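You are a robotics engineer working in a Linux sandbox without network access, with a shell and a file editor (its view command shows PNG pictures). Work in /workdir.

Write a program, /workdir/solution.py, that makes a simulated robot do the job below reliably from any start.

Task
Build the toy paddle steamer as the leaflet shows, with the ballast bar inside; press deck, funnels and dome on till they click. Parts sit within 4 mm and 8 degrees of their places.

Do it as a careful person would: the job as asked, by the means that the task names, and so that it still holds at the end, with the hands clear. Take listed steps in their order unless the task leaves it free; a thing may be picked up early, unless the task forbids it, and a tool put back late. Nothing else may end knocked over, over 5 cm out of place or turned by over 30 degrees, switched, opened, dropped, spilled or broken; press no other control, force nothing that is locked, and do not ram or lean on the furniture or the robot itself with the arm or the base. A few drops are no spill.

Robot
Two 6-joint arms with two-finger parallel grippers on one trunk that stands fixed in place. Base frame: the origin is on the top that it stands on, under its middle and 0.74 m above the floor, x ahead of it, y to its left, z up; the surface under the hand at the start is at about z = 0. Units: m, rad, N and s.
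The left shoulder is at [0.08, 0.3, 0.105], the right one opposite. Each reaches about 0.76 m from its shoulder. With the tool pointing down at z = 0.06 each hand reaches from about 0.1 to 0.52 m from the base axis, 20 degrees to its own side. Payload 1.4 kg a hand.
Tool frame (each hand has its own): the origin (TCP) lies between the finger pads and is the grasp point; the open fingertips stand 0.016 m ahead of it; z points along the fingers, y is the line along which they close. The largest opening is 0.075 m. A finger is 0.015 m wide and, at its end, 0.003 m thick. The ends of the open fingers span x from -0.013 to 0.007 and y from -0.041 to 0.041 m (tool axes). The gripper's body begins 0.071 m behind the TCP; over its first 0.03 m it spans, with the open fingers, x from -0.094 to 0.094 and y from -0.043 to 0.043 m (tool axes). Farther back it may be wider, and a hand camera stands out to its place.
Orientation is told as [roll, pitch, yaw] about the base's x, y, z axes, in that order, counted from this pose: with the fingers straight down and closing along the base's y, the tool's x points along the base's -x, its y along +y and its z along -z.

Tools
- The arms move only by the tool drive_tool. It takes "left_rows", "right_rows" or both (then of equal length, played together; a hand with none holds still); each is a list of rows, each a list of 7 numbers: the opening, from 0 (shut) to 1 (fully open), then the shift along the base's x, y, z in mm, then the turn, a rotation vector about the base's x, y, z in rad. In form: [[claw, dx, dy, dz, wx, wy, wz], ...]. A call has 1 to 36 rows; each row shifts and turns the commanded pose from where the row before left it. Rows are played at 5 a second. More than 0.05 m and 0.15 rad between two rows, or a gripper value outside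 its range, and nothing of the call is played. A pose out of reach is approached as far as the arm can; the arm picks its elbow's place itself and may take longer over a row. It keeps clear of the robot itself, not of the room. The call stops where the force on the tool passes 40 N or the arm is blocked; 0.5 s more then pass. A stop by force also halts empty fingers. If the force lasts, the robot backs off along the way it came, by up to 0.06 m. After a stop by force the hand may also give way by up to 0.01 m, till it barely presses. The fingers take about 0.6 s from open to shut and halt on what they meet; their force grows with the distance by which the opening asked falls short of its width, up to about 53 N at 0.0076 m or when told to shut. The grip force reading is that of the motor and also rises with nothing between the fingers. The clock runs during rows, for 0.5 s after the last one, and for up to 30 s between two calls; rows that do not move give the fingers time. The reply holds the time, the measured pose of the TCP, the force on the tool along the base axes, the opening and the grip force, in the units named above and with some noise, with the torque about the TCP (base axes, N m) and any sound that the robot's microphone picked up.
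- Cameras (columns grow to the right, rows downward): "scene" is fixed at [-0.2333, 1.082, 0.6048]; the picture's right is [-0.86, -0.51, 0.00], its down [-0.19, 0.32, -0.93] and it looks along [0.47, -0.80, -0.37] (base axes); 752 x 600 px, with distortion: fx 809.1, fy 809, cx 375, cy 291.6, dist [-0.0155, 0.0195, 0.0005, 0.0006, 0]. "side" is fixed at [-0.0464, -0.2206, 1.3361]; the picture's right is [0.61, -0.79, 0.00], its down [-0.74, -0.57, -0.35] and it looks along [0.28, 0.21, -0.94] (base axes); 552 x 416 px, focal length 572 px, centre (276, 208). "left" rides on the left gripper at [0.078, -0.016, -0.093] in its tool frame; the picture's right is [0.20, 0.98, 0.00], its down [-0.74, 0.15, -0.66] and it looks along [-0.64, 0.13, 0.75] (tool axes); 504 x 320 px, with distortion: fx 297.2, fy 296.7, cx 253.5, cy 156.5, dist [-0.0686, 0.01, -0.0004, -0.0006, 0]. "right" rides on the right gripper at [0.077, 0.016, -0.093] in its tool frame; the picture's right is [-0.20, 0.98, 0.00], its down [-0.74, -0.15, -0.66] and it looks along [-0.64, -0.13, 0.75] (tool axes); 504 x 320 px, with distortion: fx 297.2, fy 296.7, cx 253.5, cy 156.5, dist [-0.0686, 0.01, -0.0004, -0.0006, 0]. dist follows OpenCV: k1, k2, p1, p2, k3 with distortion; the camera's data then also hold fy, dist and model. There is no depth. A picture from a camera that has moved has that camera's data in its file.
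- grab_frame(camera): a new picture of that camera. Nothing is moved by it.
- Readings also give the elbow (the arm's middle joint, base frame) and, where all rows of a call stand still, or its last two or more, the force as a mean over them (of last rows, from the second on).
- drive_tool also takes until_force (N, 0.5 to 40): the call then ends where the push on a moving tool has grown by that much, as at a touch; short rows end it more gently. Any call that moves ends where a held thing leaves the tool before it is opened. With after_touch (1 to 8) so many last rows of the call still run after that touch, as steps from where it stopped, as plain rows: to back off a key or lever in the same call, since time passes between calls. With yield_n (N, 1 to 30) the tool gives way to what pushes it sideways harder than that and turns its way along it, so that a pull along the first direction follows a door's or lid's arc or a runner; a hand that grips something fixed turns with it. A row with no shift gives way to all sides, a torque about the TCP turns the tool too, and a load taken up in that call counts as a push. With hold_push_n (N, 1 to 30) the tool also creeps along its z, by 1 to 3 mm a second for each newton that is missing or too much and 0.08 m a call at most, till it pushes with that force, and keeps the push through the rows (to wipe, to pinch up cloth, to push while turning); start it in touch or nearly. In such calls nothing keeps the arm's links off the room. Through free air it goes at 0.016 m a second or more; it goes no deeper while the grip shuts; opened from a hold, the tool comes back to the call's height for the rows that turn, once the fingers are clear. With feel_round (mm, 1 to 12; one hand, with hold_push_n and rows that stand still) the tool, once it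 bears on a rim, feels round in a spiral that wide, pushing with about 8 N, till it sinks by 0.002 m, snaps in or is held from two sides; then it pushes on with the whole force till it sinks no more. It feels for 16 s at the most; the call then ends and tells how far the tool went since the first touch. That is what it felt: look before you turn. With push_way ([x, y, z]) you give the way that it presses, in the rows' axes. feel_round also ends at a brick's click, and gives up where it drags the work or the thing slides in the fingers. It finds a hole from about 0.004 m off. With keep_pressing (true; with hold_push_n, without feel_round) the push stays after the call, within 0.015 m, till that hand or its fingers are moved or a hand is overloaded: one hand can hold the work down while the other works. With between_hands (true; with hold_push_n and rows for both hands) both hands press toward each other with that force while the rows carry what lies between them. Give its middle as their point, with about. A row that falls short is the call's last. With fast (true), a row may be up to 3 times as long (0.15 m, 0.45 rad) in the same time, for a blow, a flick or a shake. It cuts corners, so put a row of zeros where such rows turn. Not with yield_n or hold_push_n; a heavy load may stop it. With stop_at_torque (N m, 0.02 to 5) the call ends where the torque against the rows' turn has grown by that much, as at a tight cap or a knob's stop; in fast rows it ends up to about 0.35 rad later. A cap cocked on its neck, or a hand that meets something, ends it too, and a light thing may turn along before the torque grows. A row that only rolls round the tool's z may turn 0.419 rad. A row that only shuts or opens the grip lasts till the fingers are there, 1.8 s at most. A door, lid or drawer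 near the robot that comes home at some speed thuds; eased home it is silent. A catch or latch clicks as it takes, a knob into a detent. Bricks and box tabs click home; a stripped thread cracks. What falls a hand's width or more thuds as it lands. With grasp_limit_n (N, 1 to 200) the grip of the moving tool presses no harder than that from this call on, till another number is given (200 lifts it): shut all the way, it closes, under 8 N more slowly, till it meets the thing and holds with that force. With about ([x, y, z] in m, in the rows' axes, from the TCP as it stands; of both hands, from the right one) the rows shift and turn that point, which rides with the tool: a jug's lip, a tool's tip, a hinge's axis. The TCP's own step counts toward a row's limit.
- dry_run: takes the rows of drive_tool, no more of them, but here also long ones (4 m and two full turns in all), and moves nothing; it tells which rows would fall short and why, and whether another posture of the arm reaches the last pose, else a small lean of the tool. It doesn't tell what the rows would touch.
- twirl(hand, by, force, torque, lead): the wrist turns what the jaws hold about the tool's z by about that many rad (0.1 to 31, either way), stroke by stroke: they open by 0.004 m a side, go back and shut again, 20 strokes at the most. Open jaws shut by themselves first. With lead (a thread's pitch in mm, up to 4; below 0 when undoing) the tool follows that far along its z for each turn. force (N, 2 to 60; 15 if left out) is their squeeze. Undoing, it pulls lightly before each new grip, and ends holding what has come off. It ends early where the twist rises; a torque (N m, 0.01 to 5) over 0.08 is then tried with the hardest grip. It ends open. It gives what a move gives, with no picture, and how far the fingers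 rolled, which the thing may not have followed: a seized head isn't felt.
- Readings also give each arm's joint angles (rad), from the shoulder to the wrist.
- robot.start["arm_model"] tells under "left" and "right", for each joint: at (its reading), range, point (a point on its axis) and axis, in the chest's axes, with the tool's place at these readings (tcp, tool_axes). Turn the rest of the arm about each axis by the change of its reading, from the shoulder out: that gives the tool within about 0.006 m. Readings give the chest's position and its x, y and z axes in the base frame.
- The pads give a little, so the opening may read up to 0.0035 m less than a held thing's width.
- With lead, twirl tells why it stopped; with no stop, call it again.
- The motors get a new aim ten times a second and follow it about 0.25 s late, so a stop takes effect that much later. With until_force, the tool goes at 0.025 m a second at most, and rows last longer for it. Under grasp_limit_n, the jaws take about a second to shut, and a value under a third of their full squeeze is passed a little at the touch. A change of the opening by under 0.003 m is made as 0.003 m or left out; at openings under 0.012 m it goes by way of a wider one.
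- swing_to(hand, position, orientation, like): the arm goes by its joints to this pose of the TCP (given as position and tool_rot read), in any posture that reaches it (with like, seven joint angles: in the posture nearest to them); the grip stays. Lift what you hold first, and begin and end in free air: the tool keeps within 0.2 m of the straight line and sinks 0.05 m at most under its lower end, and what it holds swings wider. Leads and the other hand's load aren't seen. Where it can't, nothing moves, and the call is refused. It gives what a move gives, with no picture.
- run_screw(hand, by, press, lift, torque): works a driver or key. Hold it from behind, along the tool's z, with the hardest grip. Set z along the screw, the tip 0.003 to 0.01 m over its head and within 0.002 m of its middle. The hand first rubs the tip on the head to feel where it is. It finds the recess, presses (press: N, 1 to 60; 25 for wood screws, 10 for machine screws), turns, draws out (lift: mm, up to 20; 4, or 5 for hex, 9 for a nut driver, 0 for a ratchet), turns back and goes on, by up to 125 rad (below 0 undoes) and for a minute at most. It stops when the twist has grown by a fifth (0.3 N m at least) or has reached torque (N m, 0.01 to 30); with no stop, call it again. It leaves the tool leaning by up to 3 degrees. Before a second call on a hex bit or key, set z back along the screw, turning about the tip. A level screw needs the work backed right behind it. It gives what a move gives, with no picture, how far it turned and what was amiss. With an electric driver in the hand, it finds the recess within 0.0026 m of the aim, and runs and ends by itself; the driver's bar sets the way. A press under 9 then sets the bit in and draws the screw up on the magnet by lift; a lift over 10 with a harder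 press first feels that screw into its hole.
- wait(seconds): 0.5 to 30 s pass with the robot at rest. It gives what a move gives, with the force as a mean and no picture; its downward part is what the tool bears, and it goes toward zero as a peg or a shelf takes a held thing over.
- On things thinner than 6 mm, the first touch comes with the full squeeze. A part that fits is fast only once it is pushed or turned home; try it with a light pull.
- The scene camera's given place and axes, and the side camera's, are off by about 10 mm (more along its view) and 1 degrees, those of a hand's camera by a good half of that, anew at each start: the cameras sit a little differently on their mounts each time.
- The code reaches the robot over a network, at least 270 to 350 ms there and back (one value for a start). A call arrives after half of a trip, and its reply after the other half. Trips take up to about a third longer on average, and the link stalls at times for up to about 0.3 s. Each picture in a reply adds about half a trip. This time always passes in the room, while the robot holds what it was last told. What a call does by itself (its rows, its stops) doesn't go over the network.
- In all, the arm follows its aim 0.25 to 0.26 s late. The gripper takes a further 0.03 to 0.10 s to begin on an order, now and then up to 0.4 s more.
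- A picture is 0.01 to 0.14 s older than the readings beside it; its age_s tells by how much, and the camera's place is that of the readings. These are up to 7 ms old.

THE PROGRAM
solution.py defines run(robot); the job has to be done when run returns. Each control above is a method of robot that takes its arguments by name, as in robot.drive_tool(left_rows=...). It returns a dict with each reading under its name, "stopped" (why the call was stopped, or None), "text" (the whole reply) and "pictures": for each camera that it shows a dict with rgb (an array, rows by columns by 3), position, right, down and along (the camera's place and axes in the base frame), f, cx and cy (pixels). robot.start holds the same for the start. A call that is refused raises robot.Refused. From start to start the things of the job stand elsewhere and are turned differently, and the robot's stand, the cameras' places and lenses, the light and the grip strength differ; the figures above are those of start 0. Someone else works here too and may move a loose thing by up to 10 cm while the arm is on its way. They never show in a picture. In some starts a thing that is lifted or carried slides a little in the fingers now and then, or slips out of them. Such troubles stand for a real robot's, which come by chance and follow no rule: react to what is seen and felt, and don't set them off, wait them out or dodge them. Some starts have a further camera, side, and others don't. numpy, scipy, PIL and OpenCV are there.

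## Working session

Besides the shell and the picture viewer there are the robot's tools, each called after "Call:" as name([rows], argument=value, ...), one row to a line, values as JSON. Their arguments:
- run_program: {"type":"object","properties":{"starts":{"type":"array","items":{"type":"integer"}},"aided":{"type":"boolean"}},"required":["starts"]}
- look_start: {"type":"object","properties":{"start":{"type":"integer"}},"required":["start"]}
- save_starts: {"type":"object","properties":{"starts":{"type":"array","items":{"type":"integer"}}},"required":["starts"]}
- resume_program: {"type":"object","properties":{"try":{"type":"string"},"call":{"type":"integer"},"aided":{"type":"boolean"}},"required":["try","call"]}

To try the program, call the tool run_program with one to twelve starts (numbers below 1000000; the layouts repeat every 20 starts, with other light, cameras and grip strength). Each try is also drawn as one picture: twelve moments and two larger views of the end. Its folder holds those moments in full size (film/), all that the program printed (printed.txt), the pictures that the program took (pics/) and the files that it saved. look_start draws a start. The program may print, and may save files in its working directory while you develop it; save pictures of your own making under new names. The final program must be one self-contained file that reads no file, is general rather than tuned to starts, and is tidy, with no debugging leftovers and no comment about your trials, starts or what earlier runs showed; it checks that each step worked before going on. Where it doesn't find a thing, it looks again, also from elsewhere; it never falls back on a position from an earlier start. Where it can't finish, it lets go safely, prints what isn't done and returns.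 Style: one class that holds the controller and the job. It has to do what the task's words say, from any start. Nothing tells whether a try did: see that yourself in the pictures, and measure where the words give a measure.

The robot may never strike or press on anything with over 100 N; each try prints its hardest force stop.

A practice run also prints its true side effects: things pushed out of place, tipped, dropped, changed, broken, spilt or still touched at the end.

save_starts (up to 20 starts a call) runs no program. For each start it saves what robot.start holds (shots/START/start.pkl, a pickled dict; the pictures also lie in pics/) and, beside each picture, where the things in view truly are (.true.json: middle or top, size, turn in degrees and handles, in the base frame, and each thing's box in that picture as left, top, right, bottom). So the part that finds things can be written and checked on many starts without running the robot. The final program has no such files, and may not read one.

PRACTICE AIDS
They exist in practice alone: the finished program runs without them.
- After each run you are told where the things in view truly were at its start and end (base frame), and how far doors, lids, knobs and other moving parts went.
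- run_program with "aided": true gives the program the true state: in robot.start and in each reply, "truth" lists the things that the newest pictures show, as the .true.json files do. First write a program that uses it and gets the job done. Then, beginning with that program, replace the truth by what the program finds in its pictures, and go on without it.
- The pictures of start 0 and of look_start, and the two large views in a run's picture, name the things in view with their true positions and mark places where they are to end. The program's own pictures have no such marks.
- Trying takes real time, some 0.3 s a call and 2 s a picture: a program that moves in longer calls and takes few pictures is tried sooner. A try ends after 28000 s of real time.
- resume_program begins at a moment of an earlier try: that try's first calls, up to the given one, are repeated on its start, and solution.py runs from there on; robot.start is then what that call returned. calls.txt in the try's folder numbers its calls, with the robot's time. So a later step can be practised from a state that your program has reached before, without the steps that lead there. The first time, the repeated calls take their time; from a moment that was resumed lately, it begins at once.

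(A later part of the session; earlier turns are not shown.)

```bash
cd /workdir && cat src/b_parts.py && cat dev/vis0.py
```

```text
# ---------------------------------------------------------------------------------------------
# Solid models: unions of convex pieces, measured in mm
# ---------------------------------------------------------------------------------------------

NOTHING, RED, YELLOW, BLUE, GREEN, ORANGE, WHITE, BLACK, WOOD, GREY, HOLE, PADDLES, FINGER = range(13)


def box(xs, ys, zs):
    """Corners of a box; a single number stands for the span from minus to plus that much."""
    xs, ys, zs = [(-span, span) if np.isscalar(span) else span for span in (xs, ys, zs)]
    return np.array([(x, y, z) for x in xs for y in ys for z in zs], float)


def lathe(profile, x=0.0, sides=32):
    """Corners of a body of revolution about an upright axis, from (radius, height) pairs."""
    angle = (np.arange(sides) + 0.5) * 2 * np.pi / sides
    ring = np.c_[np.cos(angle), np.sin(angle), 0 * angle] * 2 / (1 + np.cos(np.pi / sides))
    return np.vstack([ring * radius + [x, 0, z] for radius, z in profile])


def rod(radius, bottom, top, x=0.0):
    return lathe([(radius, bottom), (radius, top)], x)


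def peg(radius, bottom, top, x=0.0):
    return lathe([(radius, bottom), (radius, top - 1.5), (radius - 1.5, top)], x)


def piece(paint, corners):
    """A convex piece: its planes, its edges with the normals beside them, and surface points."""
    corners = np.asarray(corners, float) * MM
    hull = ConvexHull(corners)
    normals = hull.equations[:, :3]
    edges = np.array([(*np.delete(hull.simplices[i], k), i, j)
                      for i, beside in enumerate(hull.neighbors) for k, j in enumerate(beside)
                      if i < j and normals[i] @ normals[j] < 0.99999])
    points = []
    for a, b, c in corners[hull.simplices]:
        steps = [np.linspace(0, 1, min(int(norm(far - a) / 0.002) + 2, 100)) for far in (b, c)]
        s, t = [grid.reshape(-1, 1) for grid in np.meshgrid(*steps)]
        points.append((a + s * (b - a) + t * (c - a))[(s + t)[:, 0] <= 1.001])
    centre = (corners.min(axis=0) + corners.max(axis=0)) / 2
    return Record(paint=paint, corners=corners, planes=np.unique(hull.equations.round(6), axis=0),
                  ends=corners[edges[:, :2]], beside=normals[edges[:, 2:]], centre=centre,
                  radius=norm(corners - centre).max(), points=np.vstack(points))


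def thinned(points, spacing):
    return points[np.unique(np.round(points / spacing), axis=0, return_index=True)[1]]


def solid(*painted):
    pieces = [piece(paint, corners) for paint, corners in painted]
    drawn = [p for p in pieces if p.paint != PADDLES]
    corners = np.vstack([p.corners for p in pieces])
    centre = (corners.min(axis=0) + corners.max(axis=0)) / 2
    beside = np.vstack([p.beside for p in drawn])
    return Record(pieces=pieces, corners=corners[ConvexHull(corners).vertices], centre=centre,
                  radius=norm(corners - centre).max(), ends=np.vstack([p.ends for p in drawn]),
                  beside=beside, sharp=(beside[:, 0] * beside[:, 1]).sum(axis=1) < 0.6,
                  centres=np.array([p.centre for p in pieces]),
                  radii=np.array([p.radius for p in pieces]),
                  points=thinned(np.vstack([corners] + [p.points for p in pieces]), 0.002))


def hull_solid():
    bow = [(x, side * y, z) for x, y in [(86.7, 37.2), (110, 33.4), (135, 19.2), (149.4, 0.05)]
           for side in (1, -1) for z in (0.3, 37)]
    painted = [(RED, box((-93.8, 86.7), 37.2, (0.3, 5.8))), (RED, bow),
               (RED, box((-93.8, -86.8), 37.2, (0.3, 37))),
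               (RED, rod(8.7, 37, 55.7, 118)), (HOLE, rod(4.2, 37, 55.75, 118))]
    for side in (1, -1):
        fork = (side * 28.7, side * 36.9)
        painted += [(RED, box((-93.8, 86.7), (side * 29.9, side * 37.2), (0.3, 37))),
                    (RED, box(86.8, (side * 26.8, side * 29.9), (23, 27))),
                    (WHITE, box((-92, 86), (side * 36, side * 37.9), (25.2, 31))),
                    (RED, box((-138.7, -93.8), fork, (16.5, 29.5))),
                    (RED, box((-138.7, -128.6), fork, (29.5, 42.7))),
                    (RED, box((-119.6, -109.4), fork, (29.5, 42.7))),
                    (RED, box((side * 30.8, side * 33.7), 13.7, (5.8, 12.4))),
                    (RED, box((14, 30.8), (side * 10.8, side * 13.7), (5.8, 12.4))),
                    (RED, box((-30.8, -14), (side * 10.8, side * 13.7), (5.8, 12.4)))]
    return solid(*painted)


def ring_solid(paint, radius, thickness):
    angle = np.arange(16) * np.pi / 8
    section = np.c_[radius + thickness * np.cos(angle), 0 * angle, thickness * np.sin(angle)]
    sections = apply(turn(Z, np.arange(25) * np.pi / 12), section)
    return solid(*[(paint, np.vstack(sections[i:i + 2])) for i in range(24)])


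def finger_solid(opening):
    """Both fingers as the hand camera sees them, in the tool frame."""
    levels = np.array([
        [(5.9, -0.2, 13.7), (5.9, 2.6, 13.7), (-6.8, -0.4, 12.4), (-6.8, 2.6, 12.4)],
        [(5.9, 0.6, -12.7), (5.9, 7.2, -12.7), (-29.4, 0.9, -12.7), (-29.4, 5.8, -12.7)],
        [(5.9, 2.6, -45.9), (5.9, 21.1, -45.9), (-59.4, 2.7, -45.9), (-59.4, 15, -45.9)],
        [(5.9, 3.2, -55.2), (5.9, 24.8, -55.2), (-67.9, 3.2, -55.2), (-67.9, 24.8, -55.2)],
    ]) + [0, opening / 2 / MM, 0]
    return solid(*[(FINGER, np.vstack(span) * [1, side, 1])
                   for side in (1, -1) for span in (levels[:2], levels[1:])])


import numpy as np,cv2
from types import SimpleNamespace as NS
from scipy.spatial import ConvexHull
from kin import *
from drv import camT
MATS=['none','red','yellow','blue','green','orange','white','black','wood','steel','hole','grey','finger']
def boxv(x,y,z): return np.array([(a,b,c) for a in x for b in y for c in z],float)
def lathev(prof,x=0,y=0,n=32):
    a=(np.arange(n)+.5)*2*np.pi/n;k=2/(1+np.cos(np.pi/n))
    return np.vstack([np.c_[x+k*r*np.cos(a),y+k*r*np.sin(a),np.full(n,z)] for r,z in prof])
def pm(v):return (-v,v)
def solid(mat,V):
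    V=np.asarray(V,float)/1000;H=ConvexHull(V);eq=H.equations
    E=[(*np.delete(H.simplices[i],k),i,j) for i in range(len(eq)) for k,j in enumerate(H.neighbors[i]) if i<j and eq[i,:3]@eq[j,:3]<0.99999]
    E=np.array(E);c=(V.min(0)+V.max(0))/2
    return NS(mat=MATS.index(mat),V=V,planes=np.unique(eq.round(6),axis=0),ev=E[:,:2],na=eq[E[:,2],:3],nb=eq[E[:,3],:3],c=c,r=np.linalg.norm(V-c,axis=1).max())
def model(parts):
    S=[solid(m,V) for m,V in parts];off=np.cumsum([0]+[len(s.V) for s in S])
    V=np.vstack([s.V for s in S]);ev=np.vstack([s.ev+o for s,o in zip(S,off)])
    na=np.vstack([s.na for s in S]);nb=np.vstack([s.nb for s in S])
    return NS(solids=S,V=V,ev=ev,na=na,nb=nb,sharp=(na*nb).sum(1)<0.8,mat=np.concatenate([[s.mat]*len(s.ev) for s in S]),c=np.array([s.c for s in S]),r=np.array([s.r for s in S]))
def tp(T,X): return X@T[:3,:3].T+T[:3,3]
def cast(items,dirs):
    """items: (model, pose in camera frame); dirs (N,3) with z=1."""
    N=len(dirs);depth=np.full(N,np.inf);mat=np.zeros(N,int);nrm=np.zeros((N,3));who=np.full(N,-1)
    u=dirs/np.linalg.norm(dirs,axis=1,keepdims=True)
    for k,(m,T) in enumerate(items):
        c=tp(T,m.c);near=(c*c).sum(1)-(u@c.T)**2<m.r**2
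        if not near.any():continue
        o=-T[:3,:3].T@T[:3,3];d=dirs@T[:3,:3]
        for s,sel in zip(m.solids,near.T):
            i=np.flatnonzero(sel)
            if not len(i):continue
            den=d[i]@s.planes[:,:3].T;t=-(s.planes[:,:3]@o+s.planes[:,3])/np.where(den==0,1e-12,den)
            tin=np.where(den<0,t,-np.inf);f=tin.argmax(1);t0=tin[np.arange(len(i)),f]
            hit=(t0<np.where(den>=0,t,np.inf).min(1))&(t0>0)&(t0<depth[i]);j=i[hit]
            depth[j]=t0[hit];mat[j]=s.mat;who[j]=k;nrm[j]=s.planes[f[hit],:3]@T[:3,:3].T
    return depth,mat,nrm,who
def frame(p):
    K=np.array([[p['f'],0,p['cx']],[0,p.get('fy',p['f']),p['cy']],[0,0,1]]);h,w=p['rgb'].shape[:2]
    mx,my=cv2.initUndistortRectifyMap(K,np.array(p.get('dist',np.zeros(5)),float),None,K,(w,h),cv2.CV_32FC1)
    rgb=cv2.remap(p['rgb'].astype(np.float32),mx,my,cv2.INTER_CUBIC,borderMode=cv2.BORDER_REPLICATE)
    U,_,V=np.linalg.svd(np.c_[p['right'],p['down'],p['along']])
    F=cv2.GaussianBlur(rgb@np.float32([[0.299,0.587,0.114],[0.35,-0.29,-0.06],[-0.12,-0.23,0.35]]).T,(0,0),0.6)
    return NS(rgb=rgb,F=F,f=np.array([K[0,0],K[1,1]]),c=K[:2,2].copy(),size=np.array([w,h]),T=T_(U@V,p['position']))
def proj(fr,X): return X[...,:2]/X[...,2:]*fr.f+fr.c
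def rays(fr,uv): return np.c_[(uv-fr.c)/fr.f,np.ones(len(uv))]
def edges(fr,m,T,others=(),step=3.0,sil_only=False):
    o=-T[:3,:3].T@T[:3,3];A=m.V[m.ev[:,0]];B=m.V[m.ev[:,1]];v=o-A;v/=np.linalg.norm(v,axis=1,keepdims=True)
    fa=(m.na*v).sum(1);fb=(m.nb*v).sum(1);sil=fa*fb<0
    Ac,Bc=tp(T,A),tp(T,B)
    e=np.flatnonzero((sil|(m.sharp&(fa>0)&(fb>0)&(not sil_only)))&(Ac[:,2]>0.015)&(Bc[:,2]>0.015))
    dv=proj(fr,Bc[e])-proj(fr,Ac[e]);L=np.linalg.norm(dv,axis=1)+1e-9;cum=np.r_[0,np.cumsum(L)]
    s=np.arange(step/2,cum[-1],step);k=np.searchsorted(cum,s)-1;t=(s-cum[k])/L[k];n=np.c_[-dv[k,1],dv[k,0]]/L[k,None];e=e[k]
    t=t*Ac[e,2]/(t*Ac[e,2]+(1-t)*Bc[e,2])
    X=A[e]+(B[e]-A[e])*t[:,None];Xc=tp(T,X);uv=proj(fr,Xc)
    g=((uv>3)&(uv<fr.size-4)).all(1);e,t,n,X,Xc,uv=e[g],t[g],n[g],X[g],Xc[g],uv[g];N=len(e)
    dep,mat,nr,who=[a.reshape(5,N,*a.shape[1:]) for a in cast([(m,T),*others],rays(fr,np.vstack([uv+n*q for q in(0,-0.6,0.6,-2.5,2.5)])))]
    z=Xc[:,2];vis=dep[0]>z-0.0003
    with np.errstate(invalid='ignore'):
        diff=(mat[1]!=mat[2])|((nr[1]*nr[2]).sum(1)<0.8)|(abs(dep[1]-dep[2])>0.004)
    blocked=((who[3:]>0)&(dep[3:]<z-0.003)).any(0)
    clean=(mat[1]==mat[3])&(mat[2]==mat[4])&(((nr[1]*nr[3]).sum(1)>0.8)|(mat[1]==0))&(((nr[2]*nr[4]).sum(1)>0.8)|(mat[2]==0))
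    g=vis&diff&~blocked
    return NS(X=X[g],uv=uv[g],n=n[g],ma=mat[1][g],mb=mat[2][g],ev=m.ev[e[g]],t=t[g],clean=clean[g])
def search(fr,E,reach):
    s=np.arange(-reach-1,reach+1.01,0.5);tg=np.c_[E.n[:,1],-E.n[:,0]]
    P=0
    for q in(-1,0,1):
        xy=((E.uv+q*tg)[:,None]+E.n[:,None]*s[None,:,None]).astype(np.float32)
        P=P+cv2.remap(fr.F,xy,None,cv2.INTER_CUBIC,borderMode=cv2.BORDER_REPLICATE)/3
    G=np.linalg.norm(P[:,2:]-P[:,:-2],axis=2);a,b,c=G[:,:-2],G[:,1:-1],G[:,2:]
    peak=(b>a)&(b>=c)&(b>1.5);off=s[2:-2]+0.25*(a-c)/np.minimum(a-2*b+c,-1e-6)
    w=np.where(peak,b*b/(b*b+25),0)*np.sqrt(b/(b.max(1,keepdims=True)+1e-6))
    k=np.argsort(-w,1)[:,:4]
    return np.take_along_axis(np.where(peak,off,0),k,1),np.take_along_axis(w,k,1)
def expT(x): return T_(Rot.from_rotvec(x[3:]).as_matrix(),x[:3])
def logT(T): return np.r_[T[:3,3],Rot.from_matrix(T[:3,:3]).as_rotvec()]
def dpix(fr,Xc,n):
    a=n*fr.f/Xc[:,2:];return np.c_[a,-(a*Xc[:,:2]).sum(1)/Xc[:,2]]
def assign(off,w,d,sig):
    r=off-d[:,None];p=w*np.exp(-0.5*(r/sig)**2);S=p.sum(1)
    return (p*r).sum(1)/(S+1e-9),S/(S+0.15)
def fitcam(fr,Tc,objs,occ=(),sched=((14,7),(10,4),(6,2.5),(4,1.5),(3,1)),prior=(0.01,0.05)):
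    T0=Tc.copy();L=np.diag(1/np.repeat(prior,3)**2)
    for reach,sig in sched:
        items=[(m,inv(Tc)@T) for m,T in objs];D_=[]
        for i,(m,T) in enumerate(objs):
            E=edges(fr,*items[i],items[:i]+items[i+1:]+list(occ))
            if len(E.X):D_.append((tp(T,E.X),E.uv,E.n,*search(fr,E,reach)))
        if not D_:return Tc,0,None
        X,uv,n,off,w=[np.concatenate(a) for a in zip(*D_)]
        for it in range(6):
            Xc=tp(inv(Tc),X);d=((proj(fr,Xc)-uv)*n).sum(1);r,W=assign(off,w,d,sig*(1-0.08*it))
            g=dpix(fr,Xc,n);J=-np.c_[g,np.cross(Xc,g)];Wt=W/sig**2*0.3
            H=J.T@(J*Wt[:,None]);Tc=Tc@expT(np.linalg.solve(H+L,J.T@(Wt*r)-L@logT(inv(T0)@Tc)))
    return Tc,W.mean(),H
def draw(fr,items,scale=2,occ=()):
    im=cv2.resize(np.clip(fr.rgb,0,255).astype(np.uint8)[...,::-1],None,fx=scale,fy=scale,interpolation=cv2.INTER_CUBIC)
    for i,(m,T) in enumerate(items):
        E=edges(fr,m,T,items[:i]+items[i+1:]+list(occ),step=1.5)
        for u,v in ((E.uv+0.5)*scale-0.5).round().astype(int): im[v,u]=(255,255,0) if im[v,u].mean()<150 else (255,0,120)
    return im
```

```bash
cd /workdir && cat dev/mod0.py && cat dev/fing1.py && cat dev/drv.py && cat dev/mont.py && cat dev/show.py && cat dev/lay.py
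```

```text
from vis0 import *
P0=dict(h_top=42,h_w=37.5,h_in=30,h_s=-96,h_si=-87.5,h_b=87.5,h_fl=8,h_led=33,h_lw=26,h_tip=145,h_b1x=110,h_b1y=33,h_b2x=130,h_b2y=20,h_so=114,h_sr=9,h_sh=4.7,h_st=56,
 f_end=-143,f_x=-128,f_g=5,f_p=14,f_yi=30,f_yo=37.5,f_z0=25,f_z1=37,f_z2=47,c_x=0,c_l=31.5,c_w=11.5,c_t=3,c_h=13,c_g=13,s_z0=30,s_z1=35,s_x0=-95,s_x1=88,
 d_l=86,d_w=29,d_h=9,d_x0=-70,d_r0=5,d_h0=27,d_x1=-36,d_x2=4,d_r=4,d_h1=61,d_x3=70,d_r3=4,d_h3=19,d_c=1.5,
 k_l=52,k_w=23,k_h=28,k_x1=-40,k_x2=0,k_r=4.6,k_ws=19,k_ww=6,k_z0=10,k_z1=22,
 r_l=55,r_w=26,r_h=10,r_x1=-40,r_x2=0,r_r=4.6,r_bx=36,r_bw=7,r_bh=21,r_c=1.5,
 w_w=16,w_h=30,w_r=4,w_t=38,w_ww=11,w_z0=16,w_z1=25,
 u_r=11,u_h=44,u_z0=28,u_z1=36,u_r0=4.6,u_r1=7,
 o_r=19,o_h=9.5,o_h1=14,o_h2=17,o_t=18,
 b_r=10,b_h=26,b_z0=5,b_z1=7,b_z2=19,b_z3=21,b_ri=4.6,
 l_R=11.5,l_r=5,
 m_r=4,m_z0=50,m_z1=64,m_r1=8,m_r2=6,m_z2=76,m_t=80,m_r3=3,
 p_r=24,p_yo=26,p_yi=22,p_ar=4,p_al=40,
 a_l=30,a_w=10,a_h=16)
def verts(P):
    p=NS(**P);M={}
    hull=[('red',boxv((p.h_s,p.h_b),pm(p.h_w),(0,p.h_fl))),('red',boxv((p.h_s,p.h_si),pm(p.h_w),(0,p.h_top))),
      ('red',np.array([(x,y*s,z) for x,y in((p.h_b,p.h_w),(p.h_b1x,p.h_b1y),(p.h_b2x,p.h_b2y),(p.h_tip,0.05)) for s in(1,-1) for z in(0,p.h_top)])),
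      ('red',lathev([(p.h_sr,p.h_top),(p.h_sr,p.h_st)],p.h_so)),('hole',lathev([(p.h_sh,p.h_top),(p.h_sh,p.h_st+.05)],p.h_so)),]
    for s in(1,-1):
        fy=(s*p.f_yi,s*p.f_yo)
        hull+=[('red',boxv((p.h_s,p.h_b),(s*p.h_in,s*p.h_w),(0,p.h_top))),('red',boxv((p.h_si,p.h_b),(s*p.h_lw,s*p.h_in),(p.h_led-4,p.h_led))),
          ('white',boxv((p.s_x0,p.s_x1),(s*(p.h_w-2),s*(p.h_w+.4)),(p.s_z0,p.s_z1))),
          ('red',boxv((p.f_end,p.h_s),fy,(p.f_z0,p.f_z1))),('red',boxv((p.f_end,p.f_x-p.f_g),fy,(p.f_z1,p.f_z2))),('red',boxv((p.f_x+p.f_g,p.f_x+p.f_p),fy,(p.f_z1,p.f_z2))),
          ('red',boxv((p.c_x+s*p.c_l,p.c_x+s*(p.c_l+p.c_t)),pm(p.c_w+p.c_t),(p.h_fl,p.c_h)))]
        for t in(1,-1):hull.append(('red',boxv((p.c_x+s*p.c_g,p.c_x+s*p.c_l),(t*p.c_w,t*(p.c_w+p.c_t)),(p.h_fl,p.c_h))))
    M['hull']=hull
    def peg(r,z0,z1,x,c=p.d_c):return lathev([(r,z0),(r,z1-c),(r-c,z1)],x)
    M['deck']=[('wood',boxv(pm(p.d_l),pm(p.d_w),(0,p.d_h))),('black',peg(p.d_r0,p.d_h,p.d_h0,p.d_x0)),('white',peg(p.d_r,p.d_h,p.d_h1,p.d_x1)),('white',peg(p.d_r,p.d_h,p.d_h1,p.d_x2)),('white',peg(p.d_r3,p.d_h,p.d_h3,p.d_x3))]
    M['cabin']=[('white',boxv(pm(p.k_l),pm(p.k_w),(0,p.k_h)))]+[('hole',lathev([(p.k_r,-.05),(p.k_r,p.k_h+.05)],x)) for x in(p.k_x1,p.k_x2)]+[('black',boxv((i*p.k_ws-p.k_ww,i*p.k_ws+p.k_ww),pm(p.k_w+.2),(p.k_z0,p.k_z1))) for i in range(-2,3)]
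    M['roof']=[('blue',boxv(pm(p.r_l),pm(p.r_w),(0,p.r_h)))]+[('hole',lathev([(p.r_r,-.05),(p.r_r,p.r_h+.05)],x)) for x in(p.r_x1,p.r_x2)]+[('blue',np.vstack([boxv((p.r_bx-p.r_bw,p.r_bx+p.r_bw),pm(p.r_bw),(p.r_h,p.r_bh-p.r_c)),boxv((p.r_bx-p.r_bw+p.r_c,p.r_bx+p.r_bw-p.r_c),pm(p.r_bw-p.r_c),(p.r_bh,))]))]
    M['house']=[('white',boxv(pm(p.w_w),pm(p.w_w),(0,p.w_h))),('white',peg(p.w_r,p.w_h,p.w_t,0)),('black',boxv(pm(p.w_ww),pm(p.w_w+.2),(p.w_z0,p.w_z1))),('black',boxv(pm(p.w_w+.2),pm(p.w_ww),(p.w_z0,p.w_z1)))]
    M['funnel']=[('black',lathev([(p.u_r,0),(p.u_r,p.u_h)])),('yellow',lathev([(p.u_r+.15,p.u_z0),(p.u_r+.15,p.u_z1)])),('hole',lathev([(p.u_r0,-.05),(p.u_r0,5)])),('hole',lathev([(p.u_r1,35),(p.u_r1,p.u_h+.05)]))]
    M['dome']=[('red',lathev([(p.o_r,0),(p.o_r,p.o_h),(13.5,p.o_h1),(7,p.o_h2),(1,p.o_t)]))]
    M['barrel']=[('green',lathev([(p.b_r,0),(p.b_r,p.b_h)])),('black',lathev([(p.b_r+.2,p.b_z0),(p.b_r+.2,p.b_z1)])),('black',lathev([(p.b_r+.2,p.b_z2),(p.b_r+.2,p.b_z3)])),('hole',lathev([(p.b_ri,-.05),(p.b_ri,5)]))]
    b=np.arange(16)*np.pi/8
    M['buoy']=[('orange',np.vstack([np.c_[(p.l_R+p.l_r*np.cos(b))*np.cos(a),(p.l_R+p.l_r*np.cos(b))*np.sin(a),p.l_r+p.l_r*np.sin(b)] for a in(i*np.pi/12,(i+1)*np.pi/12)])) for i in range(24)]
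    M['mast']=[('blue',lathev([(p.m_r,0),(p.m_r,p.m_z0)])),('blue',lathev([(p.m_r1,p.m_z0),(p.m_r1,p.m_z1)])),('yellow',lathev([(p.m_r2,p.m_z1),(p.m_r2,p.m_z2),(p.m_r3,p.m_t)])),('wood',lathev([(P.get('m_hr',9),0),(P.get('m_hr',9),P.get('m_hh',14))]))]
    sw=lambda V:V[:,[0,2,1]]
    M['wheel']=[('yellow',sw(lathev([(p.p_r,s*p.p_yi),(p.p_r,s*p.p_yo)]))) for s in(1,-1)]+[('yellow',sw(lathev([(p.p_ar,-p.p_al),(p.p_ar,p.p_al)])))]+[('yellow',boxv(pm(P.get('p_pr',23)),pm(p.p_yi),pm(P.get('p_pt',1)))@ry(i*np.pi/3).T) for i in range(3)]
    M['ballast']=[('steel',boxv(pm(p.a_l),pm(p.a_w),(0,p.a_h)))]
    return M
P0.update(m_hr=9,m_hh=14,p_pr=23,p_pt=1)
def build(P): return {k:model(v) for k,v in verts(P).items()}
NAMES={'toy hull':'hull','toy deck':'deck','toy cabin':'cabin','cabin roof':'roof','toy wheelhouse':'house','toy funnel':'funnel','wheelhouse dome':'dome','toy barrel':'barrel','toy lifebuoy':'buoy','toy mast':'mast','paddle wheel':'wheel','ballast bar':'ballast'}
def truepose(M,t,R=None):
    m=M[NAMES[t['name']]];c=(m.V.min(0)+m.V.max(0))/2
    if R is None:R=rz(np.radians(t['yaw']))
    return T_(R,np.array(t['centre'])-R@c)
def finger_verts(w,s):
    V=np.array([(x,s*(w*500+y),z) for x,y,z in [(3,0,17),(-5,0,17),(3,3,17),(-5,3,17),(-14,0,-71),(-75,0,-71),(-14,28,-71),(-75,28,-71)]])
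    return V
def fingers(w): return model([('finger',finger_verts(w,s)) for s in(1,-1)])
from mod0 import *
from mont import mont
import pickle
np.set_printoptions(precision=2,suppress=True,linewidth=200)
F0=dict(xf=6.2,xb=-7,yt=2.4,yi0=-0.4,yi1=-0.4,zt=13.3,ztb=13.5,zc=-12.8,yc=7,zd=-53.7,yd=24.4,xfd=6,yid=2.9,xbd=-66,yib=3,ze=-62,zs=-47,ys=23,ybs=15,yic=0.8)
def fv(P,s):
    p=NS(**P)
    def lev(z,y,yb,yi=None):
        k=(p.zt-z)/(p.zt-p.zd);kb=(p.ztb-z)/(p.ztb-p.zd);xf=p.xf+k*(p.xfd-p.xf);xb=p.xb+kb*(p.xbd-p.xb)
        yi=np.interp(-z,[-p.zc,-p.zd,100],[p.yic,p.yid,p.yid+2])
        return [(xf,yi,z),(xf,y,z),(xb,p.yi1+kb*(p.yib-p.yi1),z),(xb,yb,z)]
    L0=[(p.xf,p.yi0,p.zt),(p.xf,p.yt,p.zt),(p.xb,p.yi1,p.ztb),(p.xb,p.yt,p.ztb)]
    L1=lev(p.zc,p.yc,p.yc*0.8);L2=lev(p.zs,p.ys,p.ybs);L3=lev(p.zd,p.yd,p.yd)
    return [('finger',np.array(a,float)*[1,s,1]) for a in(L0+L1,L1+L2+L3)]
def fm(P,w): return [(m,V+[0,s*w*500,0]) for s in(1,-1) for m,V in fv(P,s)]
def coarse(fr,h,m):
    C=camT(h);E=edges(fr,m,inv(C),sil_only=True,step=5);g=(E.ma==0)|(E.mb==0);X=E.X[g];n=E.n[g]*np.where(E.mb[g]==0,1,-1)[:,None]
    L=cv2.GaussianBlur(np.log(np.clip(fr.rgb.max(2),20,130)),(0,0),2)
    a=np.arange(-12,12.1,1.2)/1000;G=np.stack(np.meshgrid(a,a,2*a),-1).reshape(-1,3)
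    uv=proj(fr,tp(inv(C),X)[None]-G[:,None]).astype(np.float32);n=n.astype(np.float32)
    sc=(cv2.remap(L,uv+3*n,None,1,borderMode=1)-cv2.remap(L,uv-3*n,None,1,borderMode=1)).mean(1)
    return C@T_(None,G[sc.argmax()])
if __name__=='__main__':
    obs=[]
    for s in range(20):
        d=pickle.load(open(f'../shots/{s}/start.pkl','rb'))
        for h in SIDE:obs.append(((s,h),frame(d['pictures'][h]),d[h+'_width']))
    for s in pickle.load(open('../runs/005_start18/shots.pkl','rb'))[:12]:obs.append(((18,s['cam']),frame(s['pic']),s['st'][s['cam']+'_width']))
    P=dict(F0);mount={k:coarse(fr,k[1],model(fm(P,w))) for k,fr,w in obs[:40]};keys=list(mount);names=[k for k in P]
    for reach,sig in ((8,3),(6,2),(4,1.5),(4,1),(4,1),(4,1),(4,1),(4,1.5),(4,1),(3,1),(3,0.8),(3,0.7),(3,0.7)):
        N=len(names);H=np.zeros((N+240,N+240));b=np.zeros(N+240);rs=[]
        for k,fr,w in obs:
            m=model(fm(P,w));T=inv(mount[k]);E=edges(fr,m,T,sil_only=True);off,ww=search(fr,E,reach)
            r,W=assign(off,ww,np.zeros(len(off)),sig);W=W*((E.ma==0)|(E.mb==0));rs.append((np.sqrt((W*r*r).sum()/W.sum()),W.sum()/((E.ma==0)|(E.mb==0)).sum()))
            Xc=tp(T,E.X);g=dpix(fr,Xc,E.n);J=np.zeros((len(r),N+240));i=N+6*keys.index(k);J[:,i:i+6]=-np.c_[g,np.cross(Xc,g)]
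            for j,nm in enumerate(names):
                dV=np.vstack([v for _,v in fm({**P,nm:P[nm]+1},w)])/1000-m.V
                J[:,j]=((dV[E.ev[:,0]]*(1-E.t[:,None])+dV[E.ev[:,1]]*E.t[:,None])@T[:3,:3].T*g).sum(1)
            W=W*0.2/sig**2*(3 if w<0.07 else 1);H+=J.T@(J*W[:,None]);b+=J.T@(W*r)
        pr=np.r_[[1/10**2]*N,np.tile(1/np.array([.003,.003,.006,.008,.008,.008])**2,40)];x=np.r_[[P[k]-F0[k] for k in names],np.concatenate([logT(inv(camT(k[1]))@mount[k]) for k in keys])]
        dx=np.linalg.solve(H+np.diag(pr),b-pr*x)
        for j,nm in enumerate(names):P[nm]+=dx[j]
        for j,k in enumerate(keys):mount[k]=mount[k]@expT(dx[N+6*j:N+6*j+6])
        print(np.mean(rs,0),np.min(rs,0))
    print({k:round(float(v),2) for k,v in P.items()});X=x[N:].reshape(-1,6)*1000;print(X.std(0),X[0::2].mean(0),X[1::2].mean(0));print(np.linalg.norm(X[:,:3],axis=1),np.linalg.norm(X[:,3:],axis=1))
    pickle.dump((P,mount),open('fing.pkl','wb'))
    mont([draw(fr,[(model(fm(P,w)),inv(mount[k]))])[160:] for k,fr,w in [obs[i] for i in(8,19,44,50)]],'../v/a.png',2)
import numpy as np,pickle
from kin import *
np.set_printoptions(precision=4,suppress=True,linewidth=200)
def camT(h):
    s=SIDE[h]
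    R=np.array([[0.2035*s,0.979,0],[-0.738,0.153*s,-0.657],[-0.643,0.134*s,0.754]]).T
    U,_,V=np.linalg.svd(R)
    return T_(U@V,[0.0781,-0.0171,-0.0929] if s>0 else [0.0766,0.0165,-0.0931])
DB=np.array([7,25,16,16,16,14])*1e-3
class Drv:
    def __init__(s,robot):
        s.r=robot;s.st=robot.start;s.qc={h:ik(h,pose_of(s.st,h)) for h in SIDE};s.g={h:1.0 for h in SIDE};s.shots=[];s.truth={}
        s.upd(s.st);s.log=[]
    def upd(s,r):
        n=0
        for t in r.get('truth',[]):
            s.truth[t['name']+(str(n) if t['name']=='toy funnel' else '')]=t;n+=t['name']=='toy funnel'
    def q(s,h): return ik(h,pose_of(s.st,h))
    def T(s,h): return pose_of(s.st,h)
    def path(s,h,qs,g=None,hold=0,step=1.0,**kw):
        if g is not None:s.g[h]=g
        rows=[];q0=s.qc[h]
        for q1 in qs:
            n=1
            while True:
                Ts=[fk(h,q0+(q1-q0)*i/n) for i in range(n+1)]
                rr=[row(a,b,s.g[h]) for a,b in zip(Ts,Ts[1:])]
                if all(np.linalg.norm(r[1:4])<45*step and np.linalg.norm(r[4:])<0.14*step for r in rr):break
                n+=1
            rows+=rr;q0=q1
        rows+=[[s.g[h],0,0,0,0,0,0]]*hold
        for i in range(0,len(rows),36):
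            s.st=s.r.drive_tool(**{h+'_rows':rows[i:i+36]},**kw)
            ex={k:v for k,v in s.st.items() if not k.startswith(('left_','right_','chest','t','pictures')) and 'allow' not in k and v}
            if ex:print('!!',ex)
        s.qc[h]=q0;s.log.append((h,q0,{k:v for k,v in s.st.items() if k!='truth'}))
    def go(s,h,T,g=None,it=0,**kw):
        q=ik(h,T);assert ok(q,0.0),q
        s.goq(h,q,g,it,**kw)
    def goq(s,h,q,g=None,it=0,**kw):
        e=q-s.q(h)
        s.path(h,[np.clip(np.where(abs(e)>0.002,q+np.sign(e)*DB,s.qc[h]),LO,HI)],g,hold=1,**kw)
        for i in range(it):
            e=q-s.q(h)
            if abs(e).max()<0.004:break
            s.path(h,[np.clip(np.where(abs(e)>0.002,q+np.sign(e)*DB,s.qc[h]),LO,HI)],g,hold=1)
    def grip(s,h,g,**kw): s.path(h,[s.qc[h]],g,hold=2,**kw)
    def pic(s,c,tag=''):
        r=s.r.grab_frame(camera=c);s.upd(r)
        d=dict(cam=c,tag=tag,pic=r['pictures'][c],truth=r.get('truth'),st={k:v for k,v in s.st.items() if k not in('truth','pictures','text','arm_model')},qc=dict(s.qc))
        s.shots.append(d);return d
    def save(s): pickle.dump(s.shots,open('shots.pkl','wb'));pickle.dump(s.log,open('log.pkl','wb'))
def tool(p,yaw,tilt=0,lean=0): return T_(rz(yaw)@ry(-tilt)@rx(lean)@D,p)
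def view(h,target,yaw,tilt,dist,v=-0.22,lean=0,u=0):
    R=rz(yaw)@ry(-tilt)@rx(lean)@D;C=camT(h)
    d=C[:3,:3]@[u,v,1];d/=np.linalg.norm(d)
    return T_(R,np.array(target)-R@(C[:3,3]+d*dist))
def azim(h,p): return np.arctan2(p[1]-0.3*SIDE[h],p[0]-0.06)
HOME=np.array([0,-0.1,1.45,1.35,1.57,0])
import cv2,numpy as np,sys
def mont(ims,out,cols=3,scale=1.0,rot=False,labels=None):
    L=[]
    for k,im in enumerate(ims):
        lab=labels[k] if labels else None
        if isinstance(im,str):
            lab=lab or im.split('/')[-1]; im=cv2.imread(im)
        if rot: im=im[::-1,::-1]
        im=np.ascontiguousarray(im)
        if scale!=1: im=cv2.resize(im,None,fx=scale,fy=scale,interpolation=cv2.INTER_CUBIC if scale>1 else cv2.INTER_AREA)
        if lab:
            cv2.putText(im,lab,(3,14),0,0.5,(0,0,0),3);cv2.putText(im,lab,(3,14),0,0.5,(0,255,255),1)
        L.append(im)
    H=max(i.shape[0] for i in L);W=max(i.shape[1] for i in L)
    rows=(len(L)+cols-1)//cols
    M=np.zeros((rows*H,cols*W,3),np.uint8)
    for k,im in enumerate(L): M[k//cols*H:k//cols*H+im.shape[0],k%cols*W:k%cols*W+im.shape[1]]=im
    cv2.imwrite(out,M)
if __name__=='__main__':
    mont(sys.argv[5:],sys.argv[1],int(sys.argv[2]),float(sys.argv[3]),int(sys.argv[4]))
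import pickle,sys
from mont import *
S=pickle.load(open(sys.argv[1]+'/shots.pkl','rb'))
tags=sys.argv[2].split(',')
sel=[(i,s) for i,s in enumerate(S) if s['tag'] in tags or str(i) in tags or tags==['all']]
crop=eval(sys.argv[5]) if len(sys.argv)>5 else (0,2000,0,2000)
mont([s['pic']['rgb'][crop[0]:crop[1],crop[2]:crop[3],::-1] for i,s in sel],'/workdir/v/a.png',int(sys.argv[3]),float(sys.argv[4]),True,[f"{i} {s['tag']}" for i,s in sel])
import json,glob,pickle
import numpy as np
def truth(s):
    T={}
    for f in sorted(glob.glob(f'/workdir/shots/{s}/pics/*.true.json')):
        for t in json.load(open(f))['things']:
            k=(t['name'],tuple(t.get('centre',t.get('top',[0]))))
            T[k]=t
    return list(T.values())
if __name__=='__main__':
  for s in range(20):
    d=pickle.load(open(f'/workdir/shots/{s}/start.pkl','rb'));P=d['pictures']
    print('=====',s,d['left_position'],d['right_position'],'scene',P['scene']['position'],P['scene']['rgb'].shape,P['scene']['f'],'side',(P['side']['position'],P['side']['rgb'].shape,P['side']['f']) if 'side' in P else None,P['left']['rgb'].shape,P['left']['f'])
    for t in sorted(truth(s),key=lambda t:t['name']):
        print('  %-24s'%t['name'],t.get('centre'),t.get('size'),t.get('yaw'),t.get('tilt'),t.get('foot_top_z'))
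```

```bash
cd /workdir && cat solution.py && python3 -c "
import pickle
b=pickle.load(open('dev/ba.pkl','rb'))
print(type(b))
try:
    for x in b: print(type(x), (x if isinstance(x,dict) and len(str(x))<4000 else ''))
except Exception as e: print(e)
" ; cat runs/008_start21/printed.txt | head -30; ls runs/008_start21; cat shots/3/pics/*left*.true.json | head -60
```

```text
import sys,time
sys.path.insert(0,'/workdir/dev')
from drv import *
PARKED = np.array([-0.25, -0.2, 1.5, 1.35, 1.57, 0.0])
SV=np.array([[-0.13, -0.13, 1.63, 1.48, 2.2, -1.85],[0.92, -0.34, 1.89, 1.43, 2.42, -1.81],[0.14, -0.42, 1.94, 1.15, 0.84, 1.73],[-0.39, -0.37, 1.84, 1.3, 0.93, 1.95],[-0.66, -0.09, 1.57, 1.39, 0.93, 1.77]])
def run(robot):
    d=Drv(robot);tr=dict(d.truth);t0=time.time()
    try:
      for h in SIDE:
        d.shots.append(dict(cam=h,tag='start',pic=robot.start['pictures'][h],truth=robot.start['truth'],st={k:v for k,v in d.st.items() if k not in('truth','pictures','text','arm_model')},qc=dict(d.qc)))
      for h in SIDE:d.goq(h,PARKED,g=0)
      for h in SIDE:
        for q in SV:d.goq(h,q);d.pic(h,'survey')
        p=np.array(tr['toy hull']['centre'])+[0,0.04*SIDE[h],0]
        for dy in (1.3,-0.6):
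            for out in np.arange(0,0.7,0.05):
                az=azim(h,p);R=rz(az)@ry(-out)@rz(dy*SIDE[h])@D;C=camT(h)
                v=C[:3,:3]@[0,-0.25,1];v/=np.linalg.norm(v)
                for dist in np.arange(0.12,0.6,0.01):
                    T=T_(R,p-R@(C[:3,3]+v*dist))
                    if T[2,3]>=0.135:break
                if ok(ik(h,T),0.04):d.go(h,T);d.pic(h,'hull');break
        d.goq(h,PARKED)
    finally: d.save();print(round(t0),round(time.time()-t0))
<class 'tuple'>
<class 'dict'> 
<class 'list'> 
<class 'list'> 
<class 'dict'> {(0, 'left'): array([-2.89499715e-03,  1.71281857e-02,  2.02792019e-03,  5.70220328e-02,
       -1.49198252e-02, -3.43077341e-02,  5.53225467e-04,  1.39870180e-05,
        3.76609753e-04, -3.19581448e-03,  1.23964459e-03,  1.17923340e-04,
        1.38098049e-02, -1.10364755e-03, -4.51976760e-03, -1.08240172e-03,
       -2.24024873e-02, -3.26624525e-03, -1.16823539e-03,  2.99568097e-05,
       -7.50160683e-04, -9.01288691e-04,  1.72792478e-03]), (0, 'right'): array([-7.90988575e-03,  1.17727877e-02,  5.25283275e-03,  1.32726648e-02,
       -1.73015851e-02,  1.67718919e-02,  5.26737425e-04,  1.10703207e-05,
        1.03665788e-05,  3.07569565e-03,  7.13572187e-04,  5.61537530e-05,
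        4.29949656e-03, -1.18190868e-03, -1.69005097e-03, -6.35684366e-04,
       -1.41815043e-02, -2.56143307e-03, -1.16818654e-03, -3.58531186e-04,
       -4.55187121e-04, -8.59358082e-04,  1.76505575e-03])}
1798957820 68
calls.txt
film
film.png
log.pkl
pics
printed.txt
shots.pkl
solution.py
{"time_s": 0.0, "things": [{"name": "ballast bar", "centre": [0.312, 0.344, 0.016], "size": [0.06, 0.02, 0.016], "yaw": 25.0, "tilt": 23, "foot_top_z": [0.0, 0.032], "box": [380, -15, 427, 0]}, {"name": "paddle wheel", "centre": [0.22, 0.179, 0.036], "size": [0.048, 0.08, 0.048], "yaw": -90.0, "tilt": 11, "foot_top_z": [0.008, 0.064]}, {"name": "toy cabin", "centre": [0.315, 0.25, 0.023], "size": [0.104, 0.046, 0.028], "yaw": -90.0, "tilt": 0, "foot_top_z": [0.009, 0.037]}, {"name": "cabin roof", "centre": [0.415, -0.22, 0.03], "size": [0.11, 0.052, 0.021], "yaw": -90.0, "tilt": 0, "foot_top_z": [0.019, 0.04]}, {"name": "toy wheelhouse", "centre": [0.166, -0.291, 0.028], "size": [0.032, 0.032, 0.038], "yaw": 31.0, "tilt": 0, "foot_top_z": [0.009, 0.047]}, {"name": "toy lifebuoy", "centre": [0.249, -0.385, 0.012], "size": [0.033, 0.033, 0.01], "yaw": 143.0, "tilt": 28, "foot_top_z": [-0.003, 0.028]}, {"name": "toy barrel", "centre": [0.162, -0.409, 0.01], "size": [0.021, 0.021, 0.026], "yaw": 173.0, "tilt": 90, "foot_top_z": [-0.002, 0.023]}, {"name": "toy mast", "centre": [0.225, -0.21, 0.049], "size": [0.016, 0.016, 0.08], "yaw": -90.0, "tilt": 0, "foot_top_z": [0.009, 0.089]}, {"name": "toy deck", "centre": [0.415, 0.215, 0.04], "size": [0.172, 0.058, 0.061], "yaw": -90.0, "tilt": 0, "foot_top_z": [0.009, 0.07], "box": [-10, -17, 285, 126]}, {"name": "toy funnel", "centre": [0.359, 0.009, 0.02], "size": [0.022, 0.022, 0.044], "yaw": 88.0, "tilt": 90, "foot_top_z": [0.009, 0.031]},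 {"name": "toy funnel", "centre": [0.403, 0.022, 0.02], "size": [0.022, 0.022, 0.044], "yaw": -28.0, "tilt": 90, "foot_top_z": [0.009, 0.031]}, {"name": "wheelhouse dome", "centre": [0.471, -0.33, 0.016], "size": [0.038, 0.038, 0.018], "yaw": 110.0, "tilt": 25, "foot_top_z": [-0.002, 0.034]}, {"name": "yellow t-shirt", "centre": [0.274, 0.514, 0.032], "corners": [[0.199, 0.613, 0.004], [0.167, 0.516, 0.011], [0.317, 0.397, 0.01], [0.383, 0.491, 0.002]], "top_z": 0.111, "own_corners": [[0.185, 0.506, 0.002], [0.259, 0.519, 0.001], [0.318, 0.416, 0.001], [0.215, 0.59, 0.001]], "lies_open": 0.22, "neck": [0.361, 0.491, 0.002], "box": [479, -11, 519, 103]}, {"name": "toy hull", "centre": [0.295, -0.019, 0.037], "size": [0.289, 0.076, 0.056], "yaw": -90.0, "tilt": 0, "foot_top_z": [0.009, 0.065]}, {"name": "brown work board", "centre": [0.502, -0.14, -0.087], "size": [0.86, 0.33, 0.067], "yaw": -90.0, "tilt": 0, "foot_top_z": [-0.121, -0.054]}, {"name": "grey work board", "centre": [0.315, -0.02, 0.02], "size": [0.72, 0.3, 0.04], "yaw": -90.0, "tilt": 0, "foot_top_z": [0.0, 0.04], "box": [-14, -15, 377, 147]}]}
```

View /workdir/start0/pics/000_scene.png

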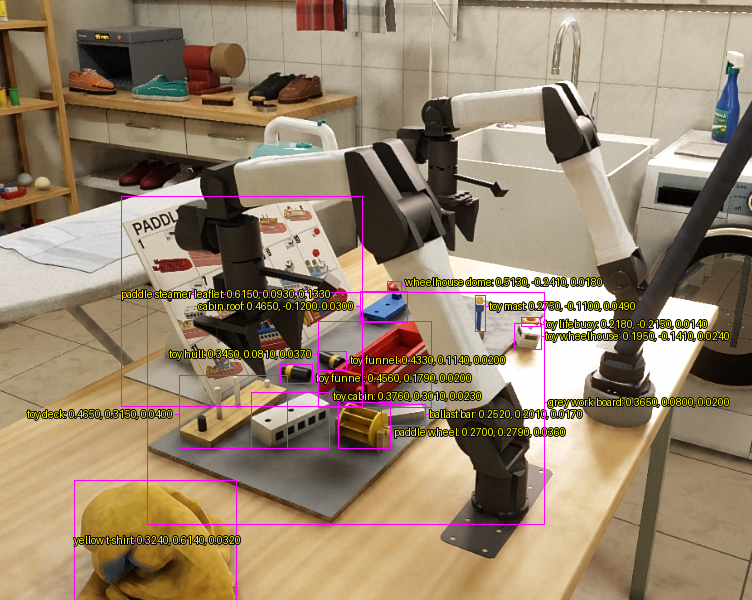

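```bash
cd /workdir/dev && python3 show.py ../runs/008_start23 all 4 0.9 && cp ../v/a.png ../v/b.png && python3 show.py ../runs/008_start27 all 4 0.9; python3 -c "
import pickle
b=pickle.load(open('ba.pkl','rb'))
print({k:round(float(v),1) for k,v in b[0].items()})"; python3 -c "
import pickle
for s in range(20):
    d=pickle.load(open(f'../shots/{s}/start.pkl','rb'));p=d['pictures']['left'];print(s,p['rgb'].shape,p['f'],end='; ')
"
```

```text
{'h_top': 36.4, 'h_w': 37.6, 'h_in': 29.9, 'h_s': -96.0, 'h_si': -89.1, 'h_b': 84.4, 'h_fl': 5.1, 'h_led': 26.5, 'h_lw': 26.8, 'h_tip': 147.2, 'h_b1x': 107.7, 'h_b1y': 33.4, 'h_b2x': 132.9, 'h_b2y': 19.2, 'h_so': 115.7, 'h_sr': 8.7, 'h_sh': 4.1, 'h_st': 55.0, 'f_end': -140.9, 'f_x': -126.3, 'f_g': 4.5, 'f_p': 14.7, 'f_yi': 28.6, 'f_yo': 36.9, 'f_z0': 15.8, 'f_z1': 28.8, 'f_z2': 42.0, 'c_x': -2.1, 'c_l': 30.8, 'c_w': 10.8, 'c_t': 2.9, 'c_h': 11.8, 'c_g': 14.1, 's_z0': 24.4, 's_z1': 30.5, 's_x0': -94.5, 's_x1': 83.9, 'd_l': 86.1, 'd_w': 28.9, 'd_h': 11.0, 'd_x0': -69.2, 'd_r0': 5.7, 'd_h0': 30.1, 'd_x1': -33.9, 'd_x2': 6.1, 'd_r': 3.9, 'd_h1': 59.4, 'd_x3': 74.3, 'd_r3': 3.9, 'd_h3': 22.2, 'd_c': -0.1, 'k_l': 52.1, 'k_w': 23.1, 'k_h': 27.6, 'k_x1': -38.9, 'k_x2': 1.2, 'k_r': 4.3, 'k_ws': 19.0, 'k_ww': 6.4, 'k_z0': 7.8, 'k_z1': 19.6, 'r_l': 55.0, 'r_w': 26.0, 'r_h': 8.5, 'r_x1': -39.0, 'r_x2': 1.1, 'r_r': 4.2, 'r_bx': 36.0, 'r_bw': 6.9, 'r_bh': 19.4, 'r_c': -0.0, 'w_w': 15.9, 'w_h': 29.6, 'w_r': 3.9, 'w_t': 36.5, 'w_ww': 10.9, 'w_z0': 17.3, 'w_z1': 26.1, 'u_r': 10.9, 'u_h': 43.6, 'u_z0': 26.7, 'u_z1': 35.9, 'u_r0': 4.2, 'u_r1': 10.7, 'o_r': 18.9, 'o_h': 8.2, 'o_h1': 13.0, 'o_h2': 16.1, 'o_t': 18.3, 'b_r': 10.0, 'b_h': 25.9, 'b_z0': 5.3, 'b_z1': 5.4, 'b_z2': 18.7, 'b_z3': 20.6, 'b_ri': 4.6, 'l_R': 11.6, 'l_r': 5.1, 'm_r': 3.7, 'm_z0':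 52.6, 'm_z1': 65.6, 'm_r1': 7.7, 'm_r2': 6.0, 'm_z2': 75.1, 'm_t': 79.8, 'm_r3': 3.0, 'p_r': 24.0, 'p_yo': 26.1, 'p_yi': 22.9, 'p_ar': 4.1, 'p_al': 39.5, 'a_l': 29.6, 'a_w': 9.7, 'a_h': 14.6, 'm_hr': 9.9, 'm_hh': 15.4, 'p_pr': 23.6, 'p_pt': 0.6}
0 (320, 504, 3) 297.2; 1 (320, 504, 3) 297.2; 2 (320, 504, 3) 297.2; 3 (320, 504, 3) 297.2; 4 (320, 504, 3) 297.2; 5 (320, 504, 3) 297.2; 6 (320, 504, 3) 297.2; 7 (320, 504, 3) 297.2; 8 (320, 504, 3) 297.2; 9 (320, 504, 3) 297.2; 10 (320, 504, 3) 297.2; 11 (320, 504, 3) 297.2; 12 (320, 504, 3) 297.2; 13 (320, 504, 3) 297.2; 14 (320, 504, 3) 297.2; 15 (320, 504, 3) 297.2; 16 (320, 504, 3) 297.2; 17 (320, 504, 3) 297.2; 18 (320, 504, 3) 297.2; 19 (320, 504, 3) 297.2; 
```

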